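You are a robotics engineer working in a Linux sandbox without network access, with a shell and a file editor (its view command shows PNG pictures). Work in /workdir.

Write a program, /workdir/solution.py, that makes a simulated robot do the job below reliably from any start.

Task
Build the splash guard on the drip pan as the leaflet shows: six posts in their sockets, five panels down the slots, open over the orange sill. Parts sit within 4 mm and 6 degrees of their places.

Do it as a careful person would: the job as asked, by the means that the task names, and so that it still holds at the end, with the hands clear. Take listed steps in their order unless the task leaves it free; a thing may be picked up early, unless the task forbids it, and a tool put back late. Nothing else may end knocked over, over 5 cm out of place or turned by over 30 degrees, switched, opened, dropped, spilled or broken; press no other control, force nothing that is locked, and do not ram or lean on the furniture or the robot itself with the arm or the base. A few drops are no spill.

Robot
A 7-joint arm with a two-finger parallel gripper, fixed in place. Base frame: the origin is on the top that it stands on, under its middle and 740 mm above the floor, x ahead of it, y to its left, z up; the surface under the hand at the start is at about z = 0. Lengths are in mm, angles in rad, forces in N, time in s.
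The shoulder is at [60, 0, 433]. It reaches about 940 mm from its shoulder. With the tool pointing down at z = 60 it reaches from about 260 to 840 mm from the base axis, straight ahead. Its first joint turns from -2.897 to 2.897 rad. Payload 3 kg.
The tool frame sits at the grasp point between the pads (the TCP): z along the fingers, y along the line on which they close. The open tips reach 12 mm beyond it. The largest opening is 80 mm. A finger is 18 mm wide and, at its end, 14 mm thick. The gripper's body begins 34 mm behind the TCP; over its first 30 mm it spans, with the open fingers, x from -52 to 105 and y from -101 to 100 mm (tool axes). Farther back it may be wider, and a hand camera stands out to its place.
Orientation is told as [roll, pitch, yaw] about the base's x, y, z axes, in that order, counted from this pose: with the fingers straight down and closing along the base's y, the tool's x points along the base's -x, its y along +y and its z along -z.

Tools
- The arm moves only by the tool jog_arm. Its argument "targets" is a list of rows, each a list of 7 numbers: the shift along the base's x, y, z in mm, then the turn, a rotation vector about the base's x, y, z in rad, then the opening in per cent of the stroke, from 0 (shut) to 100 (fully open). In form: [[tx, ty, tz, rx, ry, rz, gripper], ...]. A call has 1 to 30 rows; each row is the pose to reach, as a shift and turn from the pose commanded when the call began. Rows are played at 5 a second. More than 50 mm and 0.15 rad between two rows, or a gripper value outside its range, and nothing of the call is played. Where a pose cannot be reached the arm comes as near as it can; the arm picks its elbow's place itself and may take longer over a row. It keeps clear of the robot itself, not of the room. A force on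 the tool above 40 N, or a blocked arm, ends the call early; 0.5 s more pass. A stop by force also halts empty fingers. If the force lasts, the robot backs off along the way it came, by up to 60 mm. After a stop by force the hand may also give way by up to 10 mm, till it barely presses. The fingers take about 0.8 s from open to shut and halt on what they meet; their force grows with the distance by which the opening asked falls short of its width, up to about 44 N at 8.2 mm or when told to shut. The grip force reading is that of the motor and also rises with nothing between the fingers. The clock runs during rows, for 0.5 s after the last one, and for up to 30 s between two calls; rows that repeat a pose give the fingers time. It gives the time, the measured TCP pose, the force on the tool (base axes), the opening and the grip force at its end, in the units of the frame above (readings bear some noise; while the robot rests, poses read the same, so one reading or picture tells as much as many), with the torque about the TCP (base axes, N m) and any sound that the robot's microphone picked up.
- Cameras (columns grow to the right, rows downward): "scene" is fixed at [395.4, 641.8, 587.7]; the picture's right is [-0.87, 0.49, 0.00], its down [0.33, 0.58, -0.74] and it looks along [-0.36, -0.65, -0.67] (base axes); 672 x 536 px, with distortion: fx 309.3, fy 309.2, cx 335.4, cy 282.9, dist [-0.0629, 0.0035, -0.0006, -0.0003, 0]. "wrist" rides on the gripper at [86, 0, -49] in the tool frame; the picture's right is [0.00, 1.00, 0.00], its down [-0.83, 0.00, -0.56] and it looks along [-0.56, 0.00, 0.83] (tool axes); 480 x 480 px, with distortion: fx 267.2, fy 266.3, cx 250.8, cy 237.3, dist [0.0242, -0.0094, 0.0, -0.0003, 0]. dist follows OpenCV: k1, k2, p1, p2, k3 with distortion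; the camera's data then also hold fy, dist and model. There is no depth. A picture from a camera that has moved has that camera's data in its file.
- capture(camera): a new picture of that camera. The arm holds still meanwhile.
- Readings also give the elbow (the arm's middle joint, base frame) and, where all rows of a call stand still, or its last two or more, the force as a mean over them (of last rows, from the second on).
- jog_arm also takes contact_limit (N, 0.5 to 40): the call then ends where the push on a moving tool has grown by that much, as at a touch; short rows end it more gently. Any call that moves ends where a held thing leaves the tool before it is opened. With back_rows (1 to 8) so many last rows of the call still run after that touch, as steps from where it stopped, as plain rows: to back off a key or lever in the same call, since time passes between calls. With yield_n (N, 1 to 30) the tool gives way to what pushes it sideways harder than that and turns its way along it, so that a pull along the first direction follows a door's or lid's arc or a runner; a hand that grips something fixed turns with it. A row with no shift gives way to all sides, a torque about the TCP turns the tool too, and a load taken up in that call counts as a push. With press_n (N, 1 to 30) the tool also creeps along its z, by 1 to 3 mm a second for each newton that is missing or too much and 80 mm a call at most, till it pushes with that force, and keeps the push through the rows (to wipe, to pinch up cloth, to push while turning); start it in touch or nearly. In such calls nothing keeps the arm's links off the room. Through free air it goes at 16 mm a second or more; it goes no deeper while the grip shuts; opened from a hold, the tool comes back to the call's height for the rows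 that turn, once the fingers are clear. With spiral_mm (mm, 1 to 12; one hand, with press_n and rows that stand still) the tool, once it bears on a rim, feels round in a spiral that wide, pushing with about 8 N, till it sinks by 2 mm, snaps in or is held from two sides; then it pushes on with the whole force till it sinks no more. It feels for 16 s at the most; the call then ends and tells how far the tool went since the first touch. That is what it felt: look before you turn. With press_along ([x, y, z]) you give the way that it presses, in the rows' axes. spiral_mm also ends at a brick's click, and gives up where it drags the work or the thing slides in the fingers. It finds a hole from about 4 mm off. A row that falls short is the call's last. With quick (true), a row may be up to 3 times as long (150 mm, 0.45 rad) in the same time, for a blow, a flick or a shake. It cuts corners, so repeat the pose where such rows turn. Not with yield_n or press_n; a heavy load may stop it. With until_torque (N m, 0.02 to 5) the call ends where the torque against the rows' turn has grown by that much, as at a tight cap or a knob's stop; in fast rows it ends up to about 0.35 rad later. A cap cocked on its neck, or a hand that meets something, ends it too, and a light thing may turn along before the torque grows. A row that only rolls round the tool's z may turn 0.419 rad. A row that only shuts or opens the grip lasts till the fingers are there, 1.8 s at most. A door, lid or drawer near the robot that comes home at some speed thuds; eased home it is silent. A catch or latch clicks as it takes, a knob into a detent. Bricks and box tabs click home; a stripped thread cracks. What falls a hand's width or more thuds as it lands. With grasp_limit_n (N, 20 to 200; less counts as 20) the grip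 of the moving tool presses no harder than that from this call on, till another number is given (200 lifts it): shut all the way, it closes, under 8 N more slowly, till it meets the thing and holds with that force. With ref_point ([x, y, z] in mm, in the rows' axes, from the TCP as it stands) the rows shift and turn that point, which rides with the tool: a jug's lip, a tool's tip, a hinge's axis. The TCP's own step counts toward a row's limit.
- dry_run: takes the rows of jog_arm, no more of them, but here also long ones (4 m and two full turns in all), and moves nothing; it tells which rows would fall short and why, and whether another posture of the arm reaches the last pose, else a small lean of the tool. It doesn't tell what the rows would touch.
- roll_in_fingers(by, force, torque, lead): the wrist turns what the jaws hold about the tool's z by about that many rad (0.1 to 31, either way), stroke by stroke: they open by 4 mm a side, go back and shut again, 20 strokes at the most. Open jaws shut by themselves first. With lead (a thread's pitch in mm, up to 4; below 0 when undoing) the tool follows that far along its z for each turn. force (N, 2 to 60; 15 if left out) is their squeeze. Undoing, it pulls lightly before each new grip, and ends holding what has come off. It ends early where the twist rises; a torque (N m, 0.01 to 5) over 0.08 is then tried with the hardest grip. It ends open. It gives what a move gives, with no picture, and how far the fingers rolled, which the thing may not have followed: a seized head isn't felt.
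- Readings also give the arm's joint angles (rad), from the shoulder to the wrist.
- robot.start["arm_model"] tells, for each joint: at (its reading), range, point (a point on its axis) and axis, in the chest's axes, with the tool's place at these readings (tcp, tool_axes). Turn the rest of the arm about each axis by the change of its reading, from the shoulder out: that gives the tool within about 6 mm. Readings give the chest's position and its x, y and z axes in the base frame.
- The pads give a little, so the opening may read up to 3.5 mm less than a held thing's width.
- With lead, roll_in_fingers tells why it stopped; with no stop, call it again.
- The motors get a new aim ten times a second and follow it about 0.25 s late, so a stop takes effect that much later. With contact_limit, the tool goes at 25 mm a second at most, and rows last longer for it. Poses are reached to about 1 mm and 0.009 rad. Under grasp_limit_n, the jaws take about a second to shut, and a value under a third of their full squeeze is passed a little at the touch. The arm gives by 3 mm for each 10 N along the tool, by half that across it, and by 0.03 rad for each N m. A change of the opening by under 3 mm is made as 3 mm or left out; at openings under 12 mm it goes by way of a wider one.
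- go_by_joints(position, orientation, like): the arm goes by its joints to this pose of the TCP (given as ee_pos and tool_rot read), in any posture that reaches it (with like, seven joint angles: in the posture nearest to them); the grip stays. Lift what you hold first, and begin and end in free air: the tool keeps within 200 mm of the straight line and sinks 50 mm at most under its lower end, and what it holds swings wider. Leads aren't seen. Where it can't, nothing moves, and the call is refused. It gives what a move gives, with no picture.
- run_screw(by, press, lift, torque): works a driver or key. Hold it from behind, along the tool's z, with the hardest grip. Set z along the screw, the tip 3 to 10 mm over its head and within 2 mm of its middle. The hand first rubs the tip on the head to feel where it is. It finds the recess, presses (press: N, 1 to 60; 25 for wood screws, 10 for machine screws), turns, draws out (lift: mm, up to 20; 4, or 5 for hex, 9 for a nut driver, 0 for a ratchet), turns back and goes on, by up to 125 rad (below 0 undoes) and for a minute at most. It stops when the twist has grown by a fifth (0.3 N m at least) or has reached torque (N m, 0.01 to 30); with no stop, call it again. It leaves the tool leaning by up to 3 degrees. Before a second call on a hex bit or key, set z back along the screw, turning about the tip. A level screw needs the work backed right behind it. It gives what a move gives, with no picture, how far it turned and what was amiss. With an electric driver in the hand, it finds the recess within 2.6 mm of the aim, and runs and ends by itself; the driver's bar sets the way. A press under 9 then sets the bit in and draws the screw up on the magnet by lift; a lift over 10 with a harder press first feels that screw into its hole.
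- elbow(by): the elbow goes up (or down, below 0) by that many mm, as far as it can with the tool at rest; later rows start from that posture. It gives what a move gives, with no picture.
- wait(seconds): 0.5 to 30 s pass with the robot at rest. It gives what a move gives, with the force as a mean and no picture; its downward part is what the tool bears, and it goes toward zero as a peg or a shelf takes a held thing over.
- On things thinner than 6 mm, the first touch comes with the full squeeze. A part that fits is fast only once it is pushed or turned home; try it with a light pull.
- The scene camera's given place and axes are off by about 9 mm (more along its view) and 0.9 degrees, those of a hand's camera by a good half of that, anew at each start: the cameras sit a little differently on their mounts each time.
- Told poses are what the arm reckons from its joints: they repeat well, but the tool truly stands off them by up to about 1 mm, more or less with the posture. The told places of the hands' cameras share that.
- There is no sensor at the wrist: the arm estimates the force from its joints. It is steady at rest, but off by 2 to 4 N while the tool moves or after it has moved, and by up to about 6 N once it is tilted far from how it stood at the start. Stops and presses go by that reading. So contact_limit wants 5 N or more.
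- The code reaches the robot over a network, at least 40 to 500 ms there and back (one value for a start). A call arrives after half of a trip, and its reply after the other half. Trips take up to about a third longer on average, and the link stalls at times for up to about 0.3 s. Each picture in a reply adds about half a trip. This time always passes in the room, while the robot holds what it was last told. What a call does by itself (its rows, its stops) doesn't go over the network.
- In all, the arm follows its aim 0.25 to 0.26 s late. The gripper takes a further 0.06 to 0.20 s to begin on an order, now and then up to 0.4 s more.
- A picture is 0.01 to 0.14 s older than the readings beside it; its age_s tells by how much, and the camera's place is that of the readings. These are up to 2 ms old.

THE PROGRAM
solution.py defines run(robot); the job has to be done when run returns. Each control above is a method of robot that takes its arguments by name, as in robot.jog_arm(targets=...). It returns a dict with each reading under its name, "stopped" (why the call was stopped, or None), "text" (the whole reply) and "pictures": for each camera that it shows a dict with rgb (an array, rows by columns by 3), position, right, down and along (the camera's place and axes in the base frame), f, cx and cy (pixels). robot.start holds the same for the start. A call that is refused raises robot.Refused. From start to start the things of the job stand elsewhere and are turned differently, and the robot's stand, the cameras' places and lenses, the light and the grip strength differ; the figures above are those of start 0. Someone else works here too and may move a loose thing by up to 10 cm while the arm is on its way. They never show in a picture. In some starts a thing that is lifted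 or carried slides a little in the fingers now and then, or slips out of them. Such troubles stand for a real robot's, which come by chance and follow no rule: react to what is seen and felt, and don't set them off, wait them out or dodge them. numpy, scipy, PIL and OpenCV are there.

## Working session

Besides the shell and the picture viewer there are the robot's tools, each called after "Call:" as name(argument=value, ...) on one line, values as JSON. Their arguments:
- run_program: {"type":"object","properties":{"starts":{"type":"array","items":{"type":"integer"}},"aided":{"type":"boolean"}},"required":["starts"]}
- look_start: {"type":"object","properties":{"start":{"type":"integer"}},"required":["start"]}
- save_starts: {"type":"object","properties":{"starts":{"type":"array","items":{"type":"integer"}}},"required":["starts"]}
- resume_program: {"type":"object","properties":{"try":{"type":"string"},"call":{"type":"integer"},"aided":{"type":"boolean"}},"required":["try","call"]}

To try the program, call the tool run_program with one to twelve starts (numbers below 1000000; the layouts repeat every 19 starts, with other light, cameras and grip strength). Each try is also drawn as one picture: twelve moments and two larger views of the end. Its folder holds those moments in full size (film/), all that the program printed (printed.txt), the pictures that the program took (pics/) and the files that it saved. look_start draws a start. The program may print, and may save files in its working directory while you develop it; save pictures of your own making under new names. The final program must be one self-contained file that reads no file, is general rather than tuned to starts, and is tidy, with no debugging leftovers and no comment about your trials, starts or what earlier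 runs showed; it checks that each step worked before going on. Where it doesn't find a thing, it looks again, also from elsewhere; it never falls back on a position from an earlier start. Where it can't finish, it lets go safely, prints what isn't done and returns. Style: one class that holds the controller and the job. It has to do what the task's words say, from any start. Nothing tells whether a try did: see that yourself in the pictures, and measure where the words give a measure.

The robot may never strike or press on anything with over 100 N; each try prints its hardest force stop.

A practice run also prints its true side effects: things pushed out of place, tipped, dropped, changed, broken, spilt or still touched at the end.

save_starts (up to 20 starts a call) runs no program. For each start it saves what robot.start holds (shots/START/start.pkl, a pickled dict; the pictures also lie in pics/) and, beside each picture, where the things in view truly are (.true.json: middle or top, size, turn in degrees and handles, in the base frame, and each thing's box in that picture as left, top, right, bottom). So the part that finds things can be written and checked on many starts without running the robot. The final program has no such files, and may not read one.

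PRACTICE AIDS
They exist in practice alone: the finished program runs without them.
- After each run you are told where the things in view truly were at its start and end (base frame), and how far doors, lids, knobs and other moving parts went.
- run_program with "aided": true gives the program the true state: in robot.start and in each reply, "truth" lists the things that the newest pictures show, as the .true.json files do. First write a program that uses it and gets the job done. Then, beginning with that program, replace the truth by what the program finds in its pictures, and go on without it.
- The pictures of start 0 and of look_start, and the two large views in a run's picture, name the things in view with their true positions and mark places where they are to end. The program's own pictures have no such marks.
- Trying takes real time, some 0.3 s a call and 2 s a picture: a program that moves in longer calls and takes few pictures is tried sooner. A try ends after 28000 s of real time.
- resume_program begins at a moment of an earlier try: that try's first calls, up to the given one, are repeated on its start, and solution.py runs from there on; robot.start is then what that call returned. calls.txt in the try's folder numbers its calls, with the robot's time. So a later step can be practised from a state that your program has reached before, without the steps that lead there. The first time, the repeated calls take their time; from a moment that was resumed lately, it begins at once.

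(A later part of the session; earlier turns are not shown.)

View /tmp/m.png

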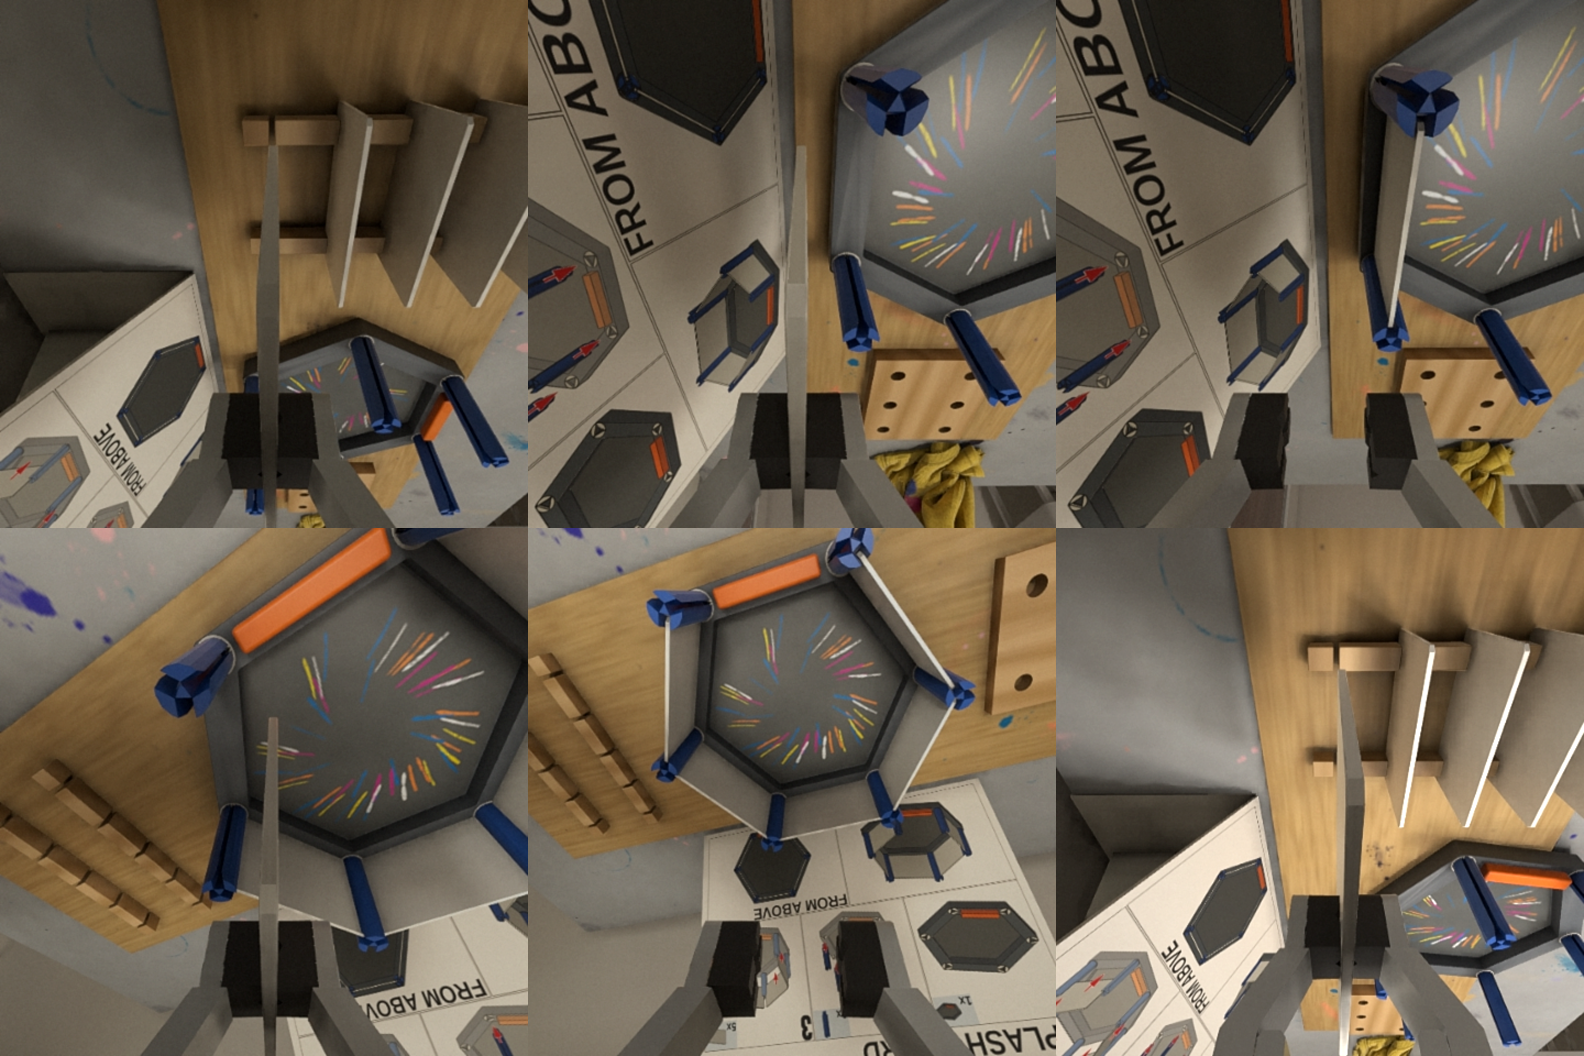

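```bash
cd /workdir && ls src dev runs && wc -l src/* && cat src/10_head.py src/20_vision.py
```

```text
dev:
ba.py
ba0.py
base.py
build.sh
cam.py
e1.py
e2.py
e3.py
e4.py
e5.py
footer.py
heldpics.py
job1.py
kin.py
ld.py
mont.py
off.py
ov.py
t1.py
tri.py

runs:
002_start11
003_start14
004_start14
005_start11
006_start7
007_start11
008_start14
008_start7
009_start11
009_start14
009_start2

src:
10_head.py
20_vision.py
21_held.py
22_panel.py
25_kinds.py
30_motion.py
40_job.py
  176 src/10_head.py
  331 src/20_vision.py
   43 src/21_held.py
   39 src/22_panel.py
   61 src/25_kinds.py
  288 src/30_motion.py
  170 src/40_job.py
 1108 total
"""Builds the splash guard: six posts into the pan's sockets, then five panels down their slots."""
import math
from types import SimpleNamespace as Record

import cv2
import numpy as np
from scipy import ndimage
from scipy.optimize import least_squares
from scipy.spatial.transform import Rotation

# The kit (mm).
BOARD_Z = 8.0
RIM_Z = 32.0
SOCKET_CIRCLE = 135.0
DISC_RADIUS = 13.3
POST_RADIUS = 12.0
POST_BODY = 85.0
POST_FOOT = 17.0
NOTCH_HALF = 3.8
CORE_RADIUS = 2.1
PANEL_LENGTH, PANEL_THICK, PANEL_HEIGHT, PANEL_CHAMFER = 125.0, 3.0, 80.0, 3.5
HOLDER_TOP_Z = 111.0
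RACK_TOP_Z = 88.0

# The workplace, in the frame of the kit's board: x from the holder to the rack, y to the wall.
HOLDER_AT = np.array([-305.0, -5.0, 0.0])
HOLDER_GRID = np.array([(x, y) for x in (-65.0, 0.0, 65.0) for y in (-45.0, 45.0)])
RACK_AT = np.array([300.0, -4.0, 0.0])
SHELF_Y, SHELF_Z, WALL_Y = 12.0, 648.0, 368.0
LEAFLET = np.array([(x, 171 + 140 * t, 265 * t) for x in np.linspace(-225, 225, 31) for t in np.linspace(0, 1, 21)])

# The hand, as boxes in the tool frame (lower and upper corner).
HAND_BOXES = np.array([[(-9, -28, -34), (9, 28, 12)],
                       [(-32, -102, -110), (32, 102, -34)],
                       [(-52, -35, -110), (-32, 35, -34)],
                       [(32, -35, -110), (105, 35, -34)],
                       [(-48, -48, -290), (48, 48, -110)]], float)
CAMERA_AT = np.array([86.0, 0.0, -49.0])
STROKE = 80.0

UP = np.array([0.0, 0.0, 1.0])
DOWNWARD = np.diag([-1.0, 1.0, -1.0])


# ---------------------------------------------------------------- poses

def turn(vector):
    return Rotation.from_rotvec(vector).as_matrix()


def turn_vector(matrix):
    return Rotation.from_matrix(matrix).as_rotvec()


def pose(position=(0, 0, 0), rotation=None):
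    frame = np.eye(4)
    frame[:3, 3] = position
    if rotation is not None:
        frame[:3, :3] = rotation
    return frame


def upright(position, yaw):
    return pose(position, turn(UP * yaw))


def yaw_of(frame):
    return math.atan2(frame[1, 0], frame[0, 0])


def heading(angle):
    angle = np.asarray(angle, float)
    return np.stack([np.cos(angle), np.sin(angle), np.zeros_like(angle)], -1)


def apply(frame, points):
    return np.asarray(points, float) @ frame[:3, :3].T + frame[:3, 3]


def inverse(frame):
    return pose(-frame[:3, :3].T @ frame[:3, 3], frame[:3, :3].T)


def shifted(frame, shift):
    return pose(frame[:3, 3] + shift, frame[:3, :3])


def nudged(frame, change):
    """The frame after a shift and a turn in its own axes."""
    return frame @ pose(change[:3], turn(change[3:6]))


def gap(a, b):
    """Distance and angle between two frames."""
    return np.linalg.norm(a[:3, 3] - b[:3, 3]), np.linalg.norm(turn_vector(a[:3, :3] @ b[:3, :3].T))


def hand_pose(position, yaw, tilt=0.0):
    """The tool with its camera looking towards yaw; a positive tilt raises the camera."""
    return pose(position, turn(UP * yaw) @ turn([0, tilt, 0]) @ DOWNWARD)


def box_distance(points, boxes):
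    """Least distance from the points to the boxes."""
    if not len(points):
        return np.inf
    outside = np.maximum(boxes[:, :1] - points, points - boxes[:, 1:])
    return (np.linalg.norm(np.maximum(outside, 0), axis=2) + np.minimum(outside.max(2), 0)).min()


# ---------------------------------------------------------------- kinematics

def arm_chain(start):
    model = start["arm_model"]
    chest = pose(start["chest position"], np.array(start["chest axes"], float).T)
    axes = np.array(model["axis"]) @ chest[:3, :3].T
    low, high = np.array(model["range"]).T
    tool = pose(model["tcp"], Rotation.from_matrix(np.array(model["tool_axes"]).T).as_matrix())
    return Record(at=np.array(model["at"]), low=low, high=high, points=apply(chest, model["point"]),
                  axes=axes / np.linalg.norm(axes, axis=1, keepdims=True), tool=chest @ tool)


def forward(chain, joints):
    """Tool frames, joint places and joint axes for rows of joint angles."""
    count = len(joints)
    rotation, shift = np.tile(np.eye(3), (count, 1, 1)), np.zeros((count, 3))
    places, axes = np.empty((count, 7, 3)), np.empty((count, 7, 3))
    for j in range(7):
        places[:, j] = rotation @ chain.points[j] + shift
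        axes[:, j] = rotation @ chain.axes[j]
        rotation = rotation @ turn(np.outer(joints[:, j] - chain.at[j], chain.axes[j]))
        shift = places[:, j] - rotation @ chain.points[j]
    tools = np.tile(np.eye(4), (count, 1, 1))
    tools[:, :3, :3] = rotation @ chain.tool[:3, :3]
    tools[:, :3, 3] = rotation @ chain.tool[:3, 3] + shift
    return tools, places, axes


def solve_joints(chain, targets, joints, rounds):
    """Joint angles that reach the targets by least joint motion, and what they miss them by (mm)."""
    lever = 300.0
    for _ in range(rounds):
        tools, places, axes = forward(chain, joints)
        error = np.c_[(targets[..., :3, 3] - tools[:, :3, 3]) / lever,
                      turn_vector(targets[..., :3, :3] @ tools[:, :3, :3].transpose(0, 2, 1))]
        jacobian = np.concatenate([np.cross(axes, tools[:, None, :3, 3] - places) / lever, axes], 2)
        normal = jacobian.transpose(0, 2, 1) @ jacobian + 1e-3 * np.eye(6)
        step = (jacobian @ np.linalg.solve(normal, error[..., None]))[..., 0]
        step *= np.minimum(1, 0.4 / (np.abs(step).max(1, keepdims=True) + 1e-9))
        joints = np.clip(joints + step, chain.low, chain.high)
    return joints, np.linalg.norm(error, axis=1) * lever


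def seed_joints(chain, target):
    """A spread of postures from which to search for the target: elbow up or aside, wrist inside or outside."""
    offset = target[:3, 3] - chain.points[0]
    bearing = math.atan2(offset[1], offset[0])
    seeds = np.array([(bearing + swing, lean, -swing, bend, twist, nod, 0.0) for swing in np.linspace(-1.5, 1.5, 9)
                      for lean, bend, twist, nod in ((0.4, 2.2, 0.0, 0.9), (0.8, 2.2, 0.9 * swing, 0.9),
                                                     (0.2, 2.7, 2.4, -0.2), (0.2, 2.7, -2.4, -0.2))])
    wanted = target[:3, 0] @ forward(chain, seeds)[0][:, :3, :3]
    middle = (chain.low[6] + chain.high[6]) / 2
    seeds[:, 6] = (np.arctan2(wanted[:, 1], wanted[:, 0]) - middle + np.pi) % (2 * np.pi) + middle - np.pi
    return np.clip(seeds, chain.low, chain.high)


def arm_spheres(places, axes):
    """Centres and radii of spheres that cover the elbow, the forearm and the wrist."""
    elbow, wrist, flange = places[:, 3], places[:, 4], places[:, 6]
    along = axes[:, 4]
    top = wrist + along * ((elbow - wrist) * along).sum(1, keepdims=True)
    centres = [elbow + 60 * axes[:, 3], elbow - 60 * axes[:, 3], places[:, 2], top, top + 60 * along,
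               top + 130 * along, top + 200 * along, top + 280 * along, wrist, flange - 130 * axes[:, 6]]
    return np.stack(centres, 1), np.array([62, 62, 65, 62, 64, 64, 80, 105, 115, 60.0])


# ---------------------------------------------------------------- pictures

def make_view(picture, mount_error, tool=None):
    """A picture with its camera's frame and the colour channels that tell the parts apart."""
    rgb = picture["rgb"].astype(np.float32)
    told = pose(picture["position"],
                Rotation.from_matrix(np.c_[picture["right"], picture["down"], picture["along"]]).as_matrix())
    matrix = np.array([[picture["f"], 0, picture["cx"]], [0, picture.get("fy", picture["f"]), picture["cy"]], [0, 0, 1]])
    red, green, blue = np.moveaxis(rgb, 2, 0)
    return Record(told=told, frame=nudged(told, mount_error), tool=tool, matrix=matrix,
                  distortion=np.array(picture.get("dist", np.zeros(5)), float), rgb=rgb, gray=rgb.mean(2),
                  blue=blue - 0.75 * red, white=np.log(0.7 * blue + 0.3 * green + 10),
                  is_blue=((blue > 1.25 * red + 4) & (blue > 1.15 * green + 2)).astype(np.float32),
                  is_orange=((red > 1.55 * green + 6) & (red > 2.2 * blue) & (red > 60)).astype(np.float32))


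def project(view, points):
    local = (np.asarray(points, float) - view.frame[:3, 3]) @ view.frame[:3, :3]
    depth = np.maximum(local[..., 2], 1e-3)
    x, y = local[..., 0] / depth, local[..., 1] / depth
    r2 = np.minimum(x * x + y * y, 3.0)
    k1, k2, p1, p2, k3 = view.distortion
    radial = 1 + r2 * (k1 + r2 * (k2 + r2 * k3))
    u = x * radial + 2 * p1 * x * y + p2 * (r2 + 2 * x * x)
    v = y * radial + p1 * (r2 + 2 * y * y) + 2 * p2 * x * y
    return np.stack([view.matrix[0, 0] * u + view.matrix[0, 2], view.matrix[1, 1] * v + view.matrix[1, 2]], -1)


def rays(view, pixels):
    flat = cv2.undistortPoints(np.asarray(pixels, float).reshape(-1, 1, 2), view.matrix, view.distortion)[:, 0]
    return np.c_[flat, np.ones(len(flat))] @ view.frame[:3, :3].T


def on_plane(view, pixels, height):
    directions = rays(view, pixels)
    return view.frame[:3, 3] + directions * (height - view.frame[2, 3]) / np.minimum(directions[:, 2:], -1e-3)


def in_picture(view, pixels, border=3):
    size = np.array(view.gray.shape[::-1])
    return ((pixels > border) & (pixels < size - 1 - border)).all(-1)


def sample(image, pixels):
    """The image's values at a table of pixels."""
    pixels = pixels.astype(np.float32)
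    return cv2.remap(image, pixels[..., 0], pixels[..., 1], cv2.INTER_LINEAR, borderMode=cv2.BORDER_REPLICATE)


def plan_grid(frame, half_x, half_y, step):
    """Points of the frame's x-y plane, laid out as a picture."""
    x, y = np.meshgrid(np.arange(-half_x, half_x + step / 2, step), np.arange(-half_y, half_y + step / 2, step))
    return apply(frame, np.stack([x, y, np.zeros_like(x)], -1))


def rectify(view, image, grid):
    """The image as it lies on the grid's points, and where it covers them."""
    pixels = project(view, grid)
    return sample(image, pixels), in_picture(view, pixels, 1)


def match(image, template, floor):
    """Normalised correlation at each pixel; the floor keeps flat regions from scoring."""
    template = (template - template.mean()) / template.std()
    mean = cv2.blur(image, template.shape[::-1])
    variance = np.maximum(cv2.blur(image * image, template.shape[::-1]) - mean * mean, 0)
    return cv2.filter2D(image, -1, (template / template.size).astype(np.float32)) / np.sqrt(variance + floor ** 2)


def peaks(score, spacing, least, most):
    """The best local maxima, as (row, column)."""
    score, found = score.copy(), []
    while len(found) < most and score.max() > least:
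        row, column = np.unravel_index(score.argmax(), score.shape)
        found.append((row, column))
        cv2.circle(score, (int(column), int(row)), int(spacing), -1, -1)
    return found


def outline(points, tangents, outwards):
    """Samples of an edge: where it is, how it runs and which way leads from its bright side to its dark side."""
    return np.stack(np.broadcast_arrays(points, tangents, outwards), -2).reshape(-1, 3, 3).astype(float)


def segment(a, b, outward, count):
    a, b = np.asarray(a, float), np.asarray(b, float)
    return outline(a + np.outer((np.arange(count) + 0.5) / count, b - a), (b - a) / np.linalg.norm(b - a), outward)


def arc(radius, angles, height=0.0):
    return outline(radius * heading(angles) + UP * height, heading(np.asarray(angles) + np.pi / 2), heading(angles))


def moved(frame, edge):
    edge = edge @ frame[:3, :3].T
    edge[:, 0] += frame[:3, 3]
    return edge


def find_edges(view, image, edge, reach, contrast):
    """Where the picture shows each sample of the edge: pixels, normals and which were found.

    In an image of several channels any change of colour counts, whichever side is the brighter.
    """
    pixels = project(view, edge[:, 0])
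    run = project(view, edge[:, 0] + 0.1 * edge[:, 1]) - pixels
    normals = run[:, ::-1] * (1, -1) / (np.linalg.norm(run, axis=1, keepdims=True) + 1e-9)
    side = ((project(view, edge[:, 0] + 0.1 * edge[:, 2]) - pixels) * normals).sum(1, keepdims=True)
    normals = np.where(side < 0, -normals, normals)
    offsets = np.arange(-reach - 1.5, reach + 1.6, 0.25)
    profile = sample(image, pixels[:, None] + offsets[:, None] * normals[:, None])
    drop = -4 * ndimage.gaussian_filter1d(profile, 2.5, axis=1, order=1, mode="nearest")
    if image.ndim == 3:
        drop = np.sqrt((drop ** 2).mean(2))
    best = 6 + (drop * (1 - 0.4 * (offsets / reach) ** 2))[:, 6:-6].argmax(1)
    rows = np.arange(len(edge))
    for _ in range(3):
        best += (drop[rows, best + 1] > drop[rows, best]).astype(int) - (drop[rows, best - 1] > drop[rows, best])
    before, peak, after = drop[rows, best - 1], drop[rows, best], drop[rows, best + 1]
    offset = offsets[best] + 0.25 * np.clip(0.5 * (before - after) / np.minimum(before - 2 * peak + after, -1e-6), -1, 1)
    pixels = pixels + offset[:, None] * normals
    return pixels, normals, (peak > contrast) & (np.abs(offset) < reach) & in_picture(view, pixels)


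def fit_edges(view, image, edge, frame, spread, reaches, contrast=2.0):
    """Moves the frame till its edge lies on the picture's.

    spread tells how far each of its six freedoms is expected to be off. Returns the frame and, for each
    sample of the edge, whether the picture bears it out.
    """
    spread = np.r_[spread, 0.3]
    change = np.zeros(7)
    for reach in reaches:
        pixels, normals, found = find_edges(view, image, moved(nudged(frame, change * spread), edge), reach, contrast)

        def misses(trial):
            seen = project(view, apply(nudged(frame, trial * spread), edge[:, 0]))
            return ((seen - pixels) * normals).sum(1) + trial[6] * spread[6]

        def residuals(trial):
            miss = misses(trial)[found] / 0.5
            scale = max(reach / 2, 1.0)
            return np.r_[np.sign(miss) * scale * np.sqrt(np.log1p((miss / scale) ** 2)), trial]

        change = least_squares(residuals, change, max_nfev=12).x
    return nudged(frame, change * spread), found & (np.abs(misses(change)) < 0.9)


# ---------------------------------------------------------------- the pan
# Its frame lies in the middle of the rim's plane; socket k is at k * 60 degrees, the sill between sockets 5 and 0.

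SOCKETS = [upright(SOCKET_CIRCLE * heading(k * np.pi / 3), k * np.pi / 3) for k in range(6)]
SOCKET_PLACES = np.array([socket[:3, 3] for socket in SOCKETS])
DISC_SAMPLES = 32
DISCS = np.concatenate([moved(socket, arc(DISC_RADIUS, np.arange(DISC_SAMPLES) * 2 * np.pi / DISC_SAMPLES))
                        for socket in SOCKETS])


def disc_scores(view, grid, step):
    """How much each grid point looks like a white disc with a dark hole."""
    flat, covered = rectify(view, np.log(view.gray + 10), grid)
    radius = np.linalg.norm(plan_grid(pose(), 16, 16, step), axis=2)
    template = cv2.GaussianBlur(((radius < DISC_RADIUS) & (radius > 7)).astype(np.float32), (0, 0), 1.5 / step)
    return match(flat, template, 0.12) * covered


def sill_scores(view, frame):
    """For each side of the pan, the share of it that is orange."""
    shares = np.linspace(0.25, 0.75, 9)[:, None, None]
    points = SOCKET_PLACES * (1 - shares) + np.roll(SOCKET_PLACES, 1, 0) * shares + 10 * UP
    pixels = project(view, apply(frame, points))
    return (sample(cv2.dilate(view.is_orange, np.ones((3, 3))), pixels) * in_picture(view, pixels)).mean(0)


def search_pan(view, centre, half, slack, with_posts=False):
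    """The pan's rough frame from its sockets, or the posts in them, and its sill; or None."""
    step = 2.0
    grid = plan_grid(pose((centre[0], centre[1], RIM_Z)), half, half, step)
    score = disc_scores(view, grid, step)
    found = [(grid[spot], score[spot]) for spot in peaks(score, 20 / step, 0.3, 40)]
    if with_posts:
        tops = spot_post_tops(view, (centre[0], centre[1], RIM_Z + POST_BODY), half, 16, 1.5)
        found += [(top[:3, 3] - POST_BODY * UP, mark) for top, mark in tops]
    if len(found) < 3:
        return None
    places, marks = map(np.array, zip(*found))
    best, best_mark = None, 0.0
    for a in places:
        for b in places[np.abs(np.linalg.norm(places - a, axis=1) - SOCKET_CIRCLE) < slack]:
            yaw = math.atan2(*(b - a)[1::-1]) - 2 * np.pi / 3
            frame = upright((a + b) / 2 - SOCKET_CIRCLE * math.cos(np.pi / 6) * heading(yaw + np.pi / 6), yaw)
            distances = np.linalg.norm(apply(frame, SOCKET_PLACES)[:, None] - places, axis=2)
            near, nearest = distances.min(1) < 1.5 * slack, distances.argmin(1)
            if near.sum() < 3:
                continue
            frame = align(SOCKET_PLACES[near], places[nearest[near]])
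            sill = sill_scores(view, frame)
            mark = marks[nearest[near]].sum() + 2 * sill.max()
            if sill.max() > 0.5 and mark > best_mark:
                best, best_mark = frame @ upright((0, 0, 0), sill.argmax() * np.pi / 3), mark
    return best


def align(model, seen, weights=None):
    """The upright frame that lays the model's points on those seen."""
    middles = [np.average(points, 0, weights) for points in (model, seen)]
    a, b = (model - middles[0]) @ (1, 1j, 0), (seen - middles[1]) @ (1, 1j, 0)
    yaw = np.angle(np.average(b * a.conj(), weights=weights))
    return upright(middles[1] - turn(UP * yaw) @ middles[0], yaw)


def spot_sockets(view, frame, half):
    """The sockets that show near where the frame has them: their numbers and pixels."""
    numbers, pixels = [], []
    for k, socket in enumerate(SOCKETS):
        grid = plan_grid(frame @ socket, half + 16, half + 16, 1.0)
        score = disc_scores(view, grid, 1.0)[16:-16, 16:-16]
        for spot in peaks(score, 1, 0.55, 1):
            pixel = project(view, grid[16:-16, 16:-16][spot])
            if in_picture(view, pixel, 8):
                numbers.append(k)
                pixels.append(pixel)
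    return numbers, np.array(pixels).reshape(-1, 2)


def disc_samples(numbers):
    return DISCS.reshape(6, DISC_SAMPLES, 3, 3)[list(numbers)].reshape(-1, 3, 3)


def fit_mount(views, frame):
    """The hand camera's mounting error and the pan's frame, from views of the sockets."""
    spread = np.array([6, 6, 10, 0.012, 0.012, 0.012, 50, 50, 0.05, 0.004, 0.004, 0.3, 0.3])
    spotted = [spot_sockets(view, frame, 26) for view in views]
    sights = [(view, numbers, pixels) for view, (numbers, pixels) in zip(views, spotted) if len(numbers) >= 2]
    if len(sights) < 3:
        return None

    def place(trial):
        for view in views:
            view.frame = nudged(view.told, trial[:6] * spread[:6])
        return nudged(frame, trial[6:12] * spread[6:12])

    def centre_misses(trial):
        pan = place(trial)
        return np.concatenate([(project(view, apply(pan, SOCKET_PLACES[numbers])) - pixels).ravel()
                               for view, numbers, pixels in sights] + [0.5 * trial])

    change = least_squares(centre_misses, np.zeros(13), loss="soft_l1").x
    for reach in (3.0, 2.0):
        pan = place(change)
        seen = [find_edges(view, view.gray, moved(pan, disc_samples(numbers)), reach, 3.0) for view, numbers, _ in sights]

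        def edge_misses(trial):
            pan = place(trial)
            misses = [((project(view, apply(pan, disc_samples(numbers)[:, 0])) - pixels) * normals).sum(1)[found]
                      for (view, numbers, _), (pixels, normals, found) in zip(sights, seen)]
            return np.r_[np.concatenate(misses) + trial[12] * spread[12], 0.3 * trial]

        result = least_squares(edge_misses, change, loss="soft_l1", f_scale=0.3)
        change = result.x
    if np.percentile(np.abs(result.fun), 80) > 0.7:
        return None
    return change[:6] * spread[:6], place(change)


# ---------------------------------------------------------------- posts
# A post's frame lies in the middle of its top, z up along it, x through one of its three slots.

THIRDS = [upright((0, 0, 0), k * 2 * np.pi / 3) for k in range(3)]


def post_top_outline():
    lip = math.sqrt(POST_RADIUS ** 2 - NOTCH_HALF ** 2)
    first = math.asin(NOTCH_HALF / POST_RADIUS) + 0.12
    third = np.concatenate([arc(POST_RADIUS - 0.1, np.linspace(first, 2 * np.pi / 3 - first, 10)),
                            segment((4, NOTCH_HALF, 0), (lip - 0.7, NOTCH_HALF, 0), (0, -1, 0), 6),
                            segment((4, -NOTCH_HALF, 0), (lip - 0.7, -NOTCH_HALF, 0), (0, 1, 0), 6),
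                            segment((CORE_RADIUS, -2, 0), (CORE_RADIUS, 2, 0), (1, 0, 0), 3)])
    return np.concatenate([moved(frame, third) for frame in THIRDS])


POST_TOP = post_top_outline()


def post_top_template(yaw, step):
    points = plan_grid(upright((0, 0, 0), -yaw), 14, 14, step)
    depth = POST_RADIUS - np.linalg.norm(points, axis=2)
    for frame in THIRDS:
        local = apply(frame, points)
        depth = np.minimum(depth, np.maximum(CORE_RADIUS - local[..., 0], np.abs(local[..., 1]) - NOTCH_HALF))
    return np.clip(0.5 + depth / (1.5 * step), 0, 1)


def spot_post_tops(view, centre, half, most, step=1.0):
    """Frames and marks of the post tops that show at the centre's height around it, best first."""
    grid = plan_grid(pose(centre), half + 14, half + 14, step)
    flat, covered = rectify(view, np.maximum(view.blue, 0), grid)
    yaws = np.arange(20) * np.pi / 30
    scores = np.array([match(flat, post_top_template(yaw, step), 4.0) for yaw in yaws]) * covered
    inner = round(14 / step)
    scores, grid = scores[:, inner:-inner, inner:-inner], grid[inner:-inner, inner:-inner]
    best = scores.max(0)
    return [(upright(grid[spot], yaws[scores[:, spot[0], spot[1]].argmax()]), best[spot])
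            for spot in peaks(best, 24 / step, 0.5, most)]


def fit_post_top(view, frame):
    """The top's exact frame at the given height, and the share of its outline that shows."""
    frame, borne = fit_edges(view, view.blue, POST_TOP, frame, (3, 3, 0.01, 1e-4, 1e-4, 0.2), (3.0, 2.0, 1.5), 1.5)
    return frame, borne.mean()


def search_holder(views, centre, half):
    """The frame of the holder's grid of posts (x either way along it) and the share of them that shows blue."""
    step = 6.0
    grid = plan_grid(pose((centre[0], centre[1], 0)), half, half, step)
    blue, seen = 0.0, 0.5
    for view in views:
        for height in (40, 56, 72, 88, 104):
            flat, covered = rectify(view, cv2.blur(view.is_blue, (3, 3)), grid + height * UP)
            blue, seen = blue + flat * covered, seen + covered
    columns = (blue / seen).astype(np.float32)
    best = (0.0, None)
    for yaw in np.arange(0, np.pi, np.pi / 60):
        offsets = HOLDER_GRID @ turn(UP * yaw)[:2, :2].T / step
        score = np.mean([ndimage.shift(columns, -offset[::-1], order=1) for offset in offsets], 0)
        if score.max() > best[0]:
            best = (score.max(), upright(grid[np.unravel_index(score.argmax(), score.shape)], yaw))
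    return best[1], best[0]
```

```bash
cd /workdir && cat src/21_held.py src/22_panel.py src/25_kinds.py
```

```text
def post_silhouette(eye):
    """A post's outline as seen from above and aside: its flanks, the near rim of its shoulder and its top."""
    facing = math.atan2(eye[1], eye[0])
    grazing = math.acos(min(POST_RADIUS / np.hypot(*eye[:2]), 1.0))
    flanks = [segment(POST_RADIUS * heading(angle) - 28 * UP, POST_RADIUS * heading(angle) - (POST_BODY - 2) * UP,
                      heading(angle), 16) for angle in (facing - grazing, facing + grazing)]
    angles = facing + np.linspace(-1.15, 1.15, 31)
    shoulder = arc(POST_RADIUS, angles[np.abs((angles + np.pi / 3) % (2 * np.pi / 3) - np.pi / 3) > 0.36], -POST_BODY)
    return np.concatenate(flanks + [shoulder, POST_TOP])


def slides():
    """The ways in which a part may have slid between the pads, as frames in the tool's, and how unlikely each is."""
    grid = np.meshgrid(np.arange(-8, 8.1, 2), np.arange(-8, 12.1, 1.0), np.radians(np.arange(-24, 24.1, 1.0)))
    x, z, angle = (values.ravel() for values in grid)
    frames = np.tile(np.eye(4), (len(x), 1, 1))
    frames[:, 0, 3], frames[:, 2, 3] = x, z
    frames[:, :3, :3] = turn(np.outer(angle, (0, 1, 0)))
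    return frames, np.linalg.norm([x / 8, z / 12, angle / 0.4], axis=0)


def best_slide(view, edge):
    """The tool's frame after the slide that lays the edge, given in the tool's frame, best on the picture's."""
    frames, oddness = slides()
    frames = view.tool @ frames
    placed = [project(view, points @ frames[:, :3, :3].transpose(0, 2, 1) + frames[:, None, :3, 3])
              for points in (edge[:, 0], edge[:, 0] + 0.1 * edge[:, 2])]
    across = 2.0 * (placed[1] - placed[0]) / (np.linalg.norm(placed[1] - placed[0], axis=2, keepdims=True) + 1e-9)
    image = np.log(cv2.GaussianBlur(view.rgb, (0, 0), 0.8) + 15)
    steps = np.tanh(np.linalg.norm(sample(image, placed[0] - across) - sample(image, placed[0] + across), axis=2) / 0.6)
    return frames[(steps.mean(1) - 0.03 * oddness).argmax()]


def fit_held_post(view, held):
    """The post's frame in the tool's, and the share of its outline that shows."""
    def edge():
        return moved(held, post_silhouette(apply(inverse(view.tool @ held), view.frame[:3, 3])))

    held = inverse(view.tool) @ best_slide(view, edge()) @ held
    frame, borne = fit_edges(view, view.rgb, edge(), view.tool, (3, 1, 3, 0.01, 0.05, 1e-3), (3.0, 2.0, 1.5))
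    return inverse(view.tool) @ frame @ held, borne.mean()


# ---------------------------------------------------------------- panels
# A panel's frame lies in the middle of its top edge, x along it, z up.

HALVES = [upright((0, 0, 0), k * np.pi) for k in range(2)]
EDGE_HALF = PANEL_LENGTH / 2 - PANEL_CHAMFER
PANEL_TOP = np.concatenate([segment((-EDGE_HALF + 2, side * PANEL_THICK / 2, 0), (EDGE_HALF - 2, side * PANEL_THICK / 2, 0),
                                    (0, side, 0), 24) for side in (-1, 1)])


def spot_panel_tops(view, frame, half_x, half_y, most):
    """Frames and marks of the bright top edges that lie about along the frame's x, best first."""
    step = 0.75
    offsets = plan_grid(pose(), PANEL_LENGTH / 2 + 6, 6, step)
    template = (np.clip((PANEL_THICK / 2 - np.abs(offsets[..., 1])) / step + 0.5, 0, 1)
                * np.clip((PANEL_LENGTH / 2 - 1 - np.abs(offsets[..., 0])) / step + 0.5, 0, 1))
    rows, columns = np.array(template.shape) // 2
    found = []
    for yaw in np.radians(np.arange(-4.5, 4.6, 1.5)):
        turned = frame @ upright((0, 0, 0), yaw)
        grid = plan_grid(turned, half_x + columns * step, half_y + rows * step, step)
        flat, covered = rectify(view, view.white, grid)
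        ridge = cv2.morphologyEx(flat, cv2.MORPH_TOPHAT, np.ones((11, 1)))
        score = (match(np.minimum(ridge, 0.2), template, 0.015) * covered)[rows:-rows, columns:-columns]
        grid, best = grid[rows:-rows, columns:-columns], score.argmax(1)
        for row, _ in peaks(score.max(1, keepdims=True), 15 / step, 0.35, most + 2):
            found.append((pose(grid[row, best[row]], turned[:3, :3]), score[row, best[row]]))
    tops = []
    for top, mark in sorted(found, key=lambda item: -item[1]):
        if all(abs((top[:3, 3] - other[:3, 3]) @ frame[:3, 1]) > 15 for other, _ in tops):
            tops.append((top, mark))
    return tops[:most]


def fit_panel_top(view, frame):
    """The top edge's exact line at the given height, and the share of its outline that shows."""
    frame, borne = fit_edges(view, view.white, PANEL_TOP, frame, (0.01, 2, 0.01, 1e-4, 1e-4, 0.03), (2.5, 1.5), 0.02)
    return frame, borne.mean()


def locate_disc(view, frame, half):
    """The frame of the empty socket that shows within half of the given one, or None."""
    grid = plan_grid(frame, half + 16, half + 16, 1.0)
    for spot in peaks(disc_scores(view, grid, 1.0)[16:-16, 16:-16], 1, 0.55, 1):
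        disc, borne = fit_edges(view, view.gray, disc_samples([0]) - outline(SOCKET_PLACES[0], 0, 0),
                                pose(grid[16:-16, 16:-16][spot], frame[:3, :3]), (2, 2, 0.01, 1e-4, 1e-4, 1e-4), (2.5, 1.5), 3)
        if borne.mean() > 0.6:
            return disc
    return None


def locate_post(view, frame, half):
    """The frame of the post whose top shows within half of the given one, or None."""
    for top, _ in spot_post_tops(view, frame[:3, 3], half, 1):
        top, share = fit_post_top(view, top)
        if share > 0.5:
            return min((top @ third for third in THIRDS), key=lambda turned: gap(turned, frame)[1])
    return None


def locate_panel(view, frame, half):
    """The frame of the panel whose top edge shows within half of the given one's line, or None."""
    for top, mark in spot_panel_tops(view, frame, 1, half, 1):
        top, share = fit_panel_top(view, top)
        if share > 0.5 and mark > 0.5:
            return top
    return None


def fit_held_panel(view, held):
    return held, 1.0


# ---------------------------------------------------------------- the two kinds of part

def post_kind():
    styles = [(yaw, tilt) for tilt in np.radians([0, 12, -12, 22, -22, 32, 42]) for yaw in (np.pi / 3, 0.0)]
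    ring = POST_RADIUS * heading(np.arange(8) * np.pi / 4)
    return Record(name="post", turns=THIRDS, thickness=2 * POST_RADIUS, opening=44.0, entry=POST_FOOT,
                  seats=[socket @ pose(UP * POST_BODY) for socket in SOCKETS],
                  grasps=[third @ hand_pose(-12 * UP, yaw, tilt) for yaw, tilt in styles for third in THIRDS],
                  grasp_costs=np.repeat([6 * abs(tilt) + 0.5 * (yaw == 0) for yaw, tilt in styles], 3),
                  points=np.vstack([ring - depth * UP for depth in (0, 20, 40, 60)]),
                  lowest=np.array([-(POST_BODY + POST_FOOT) * UP]), straight_lift=128.0, look_lift=70.0,
                  drops=(0.0,), hover=62.0, step_back=30.0, step_aside=0.0,
                  locate=locate_post, fit_held=fit_held_post, stock=[], placed=set())


def panel_kind():
    styles = [(0, 0), (18, 0), (-18, 0), (34, 0), (-34, 0), (18, 15), (34, 15), (18, 30), (34, 30), (34, 42), (52, 32), (52, 44)]
    middles = (SOCKET_PLACES[:-1] + SOCKET_PLACES[1:]) / 2
    return Record(name="panel", turns=HALVES, thickness=PANEL_THICK, opening=26.0, entry=POST_BODY,
                  seats=[upright(middle + UP * PANEL_HEIGHT, (k + 2) * np.pi / 3) for k, middle in enumerate(middles)],
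                  grasps=[half @ hand_pose((offset, 0, -9), 0.0, math.radians(tilt)) for offset, tilt in styles for half in HALVES],
                  grasp_costs=np.repeat([abs(offset) / 12 + tilt / 10 for offset, tilt in styles], 2),
                  points=np.array([(x, 0, -z) for x in np.linspace(-0.5, 0.5, 11) * PANEL_LENGTH for z in (0, 20, 40)]),
                  lowest=np.array([(end * PANEL_LENGTH / 2, 0, -PANEL_HEIGHT) for end in (-1, 1)]), straight_lift=30.0, look_lift=128.0,
                  drops=(0.0, 10.0, 20.0, 30.0), hover=107.0, step_back=0.0, step_aside=40.0,
                  locate=locate_panel, fit_held=fit_held_panel, stock=[], placed=set())
```

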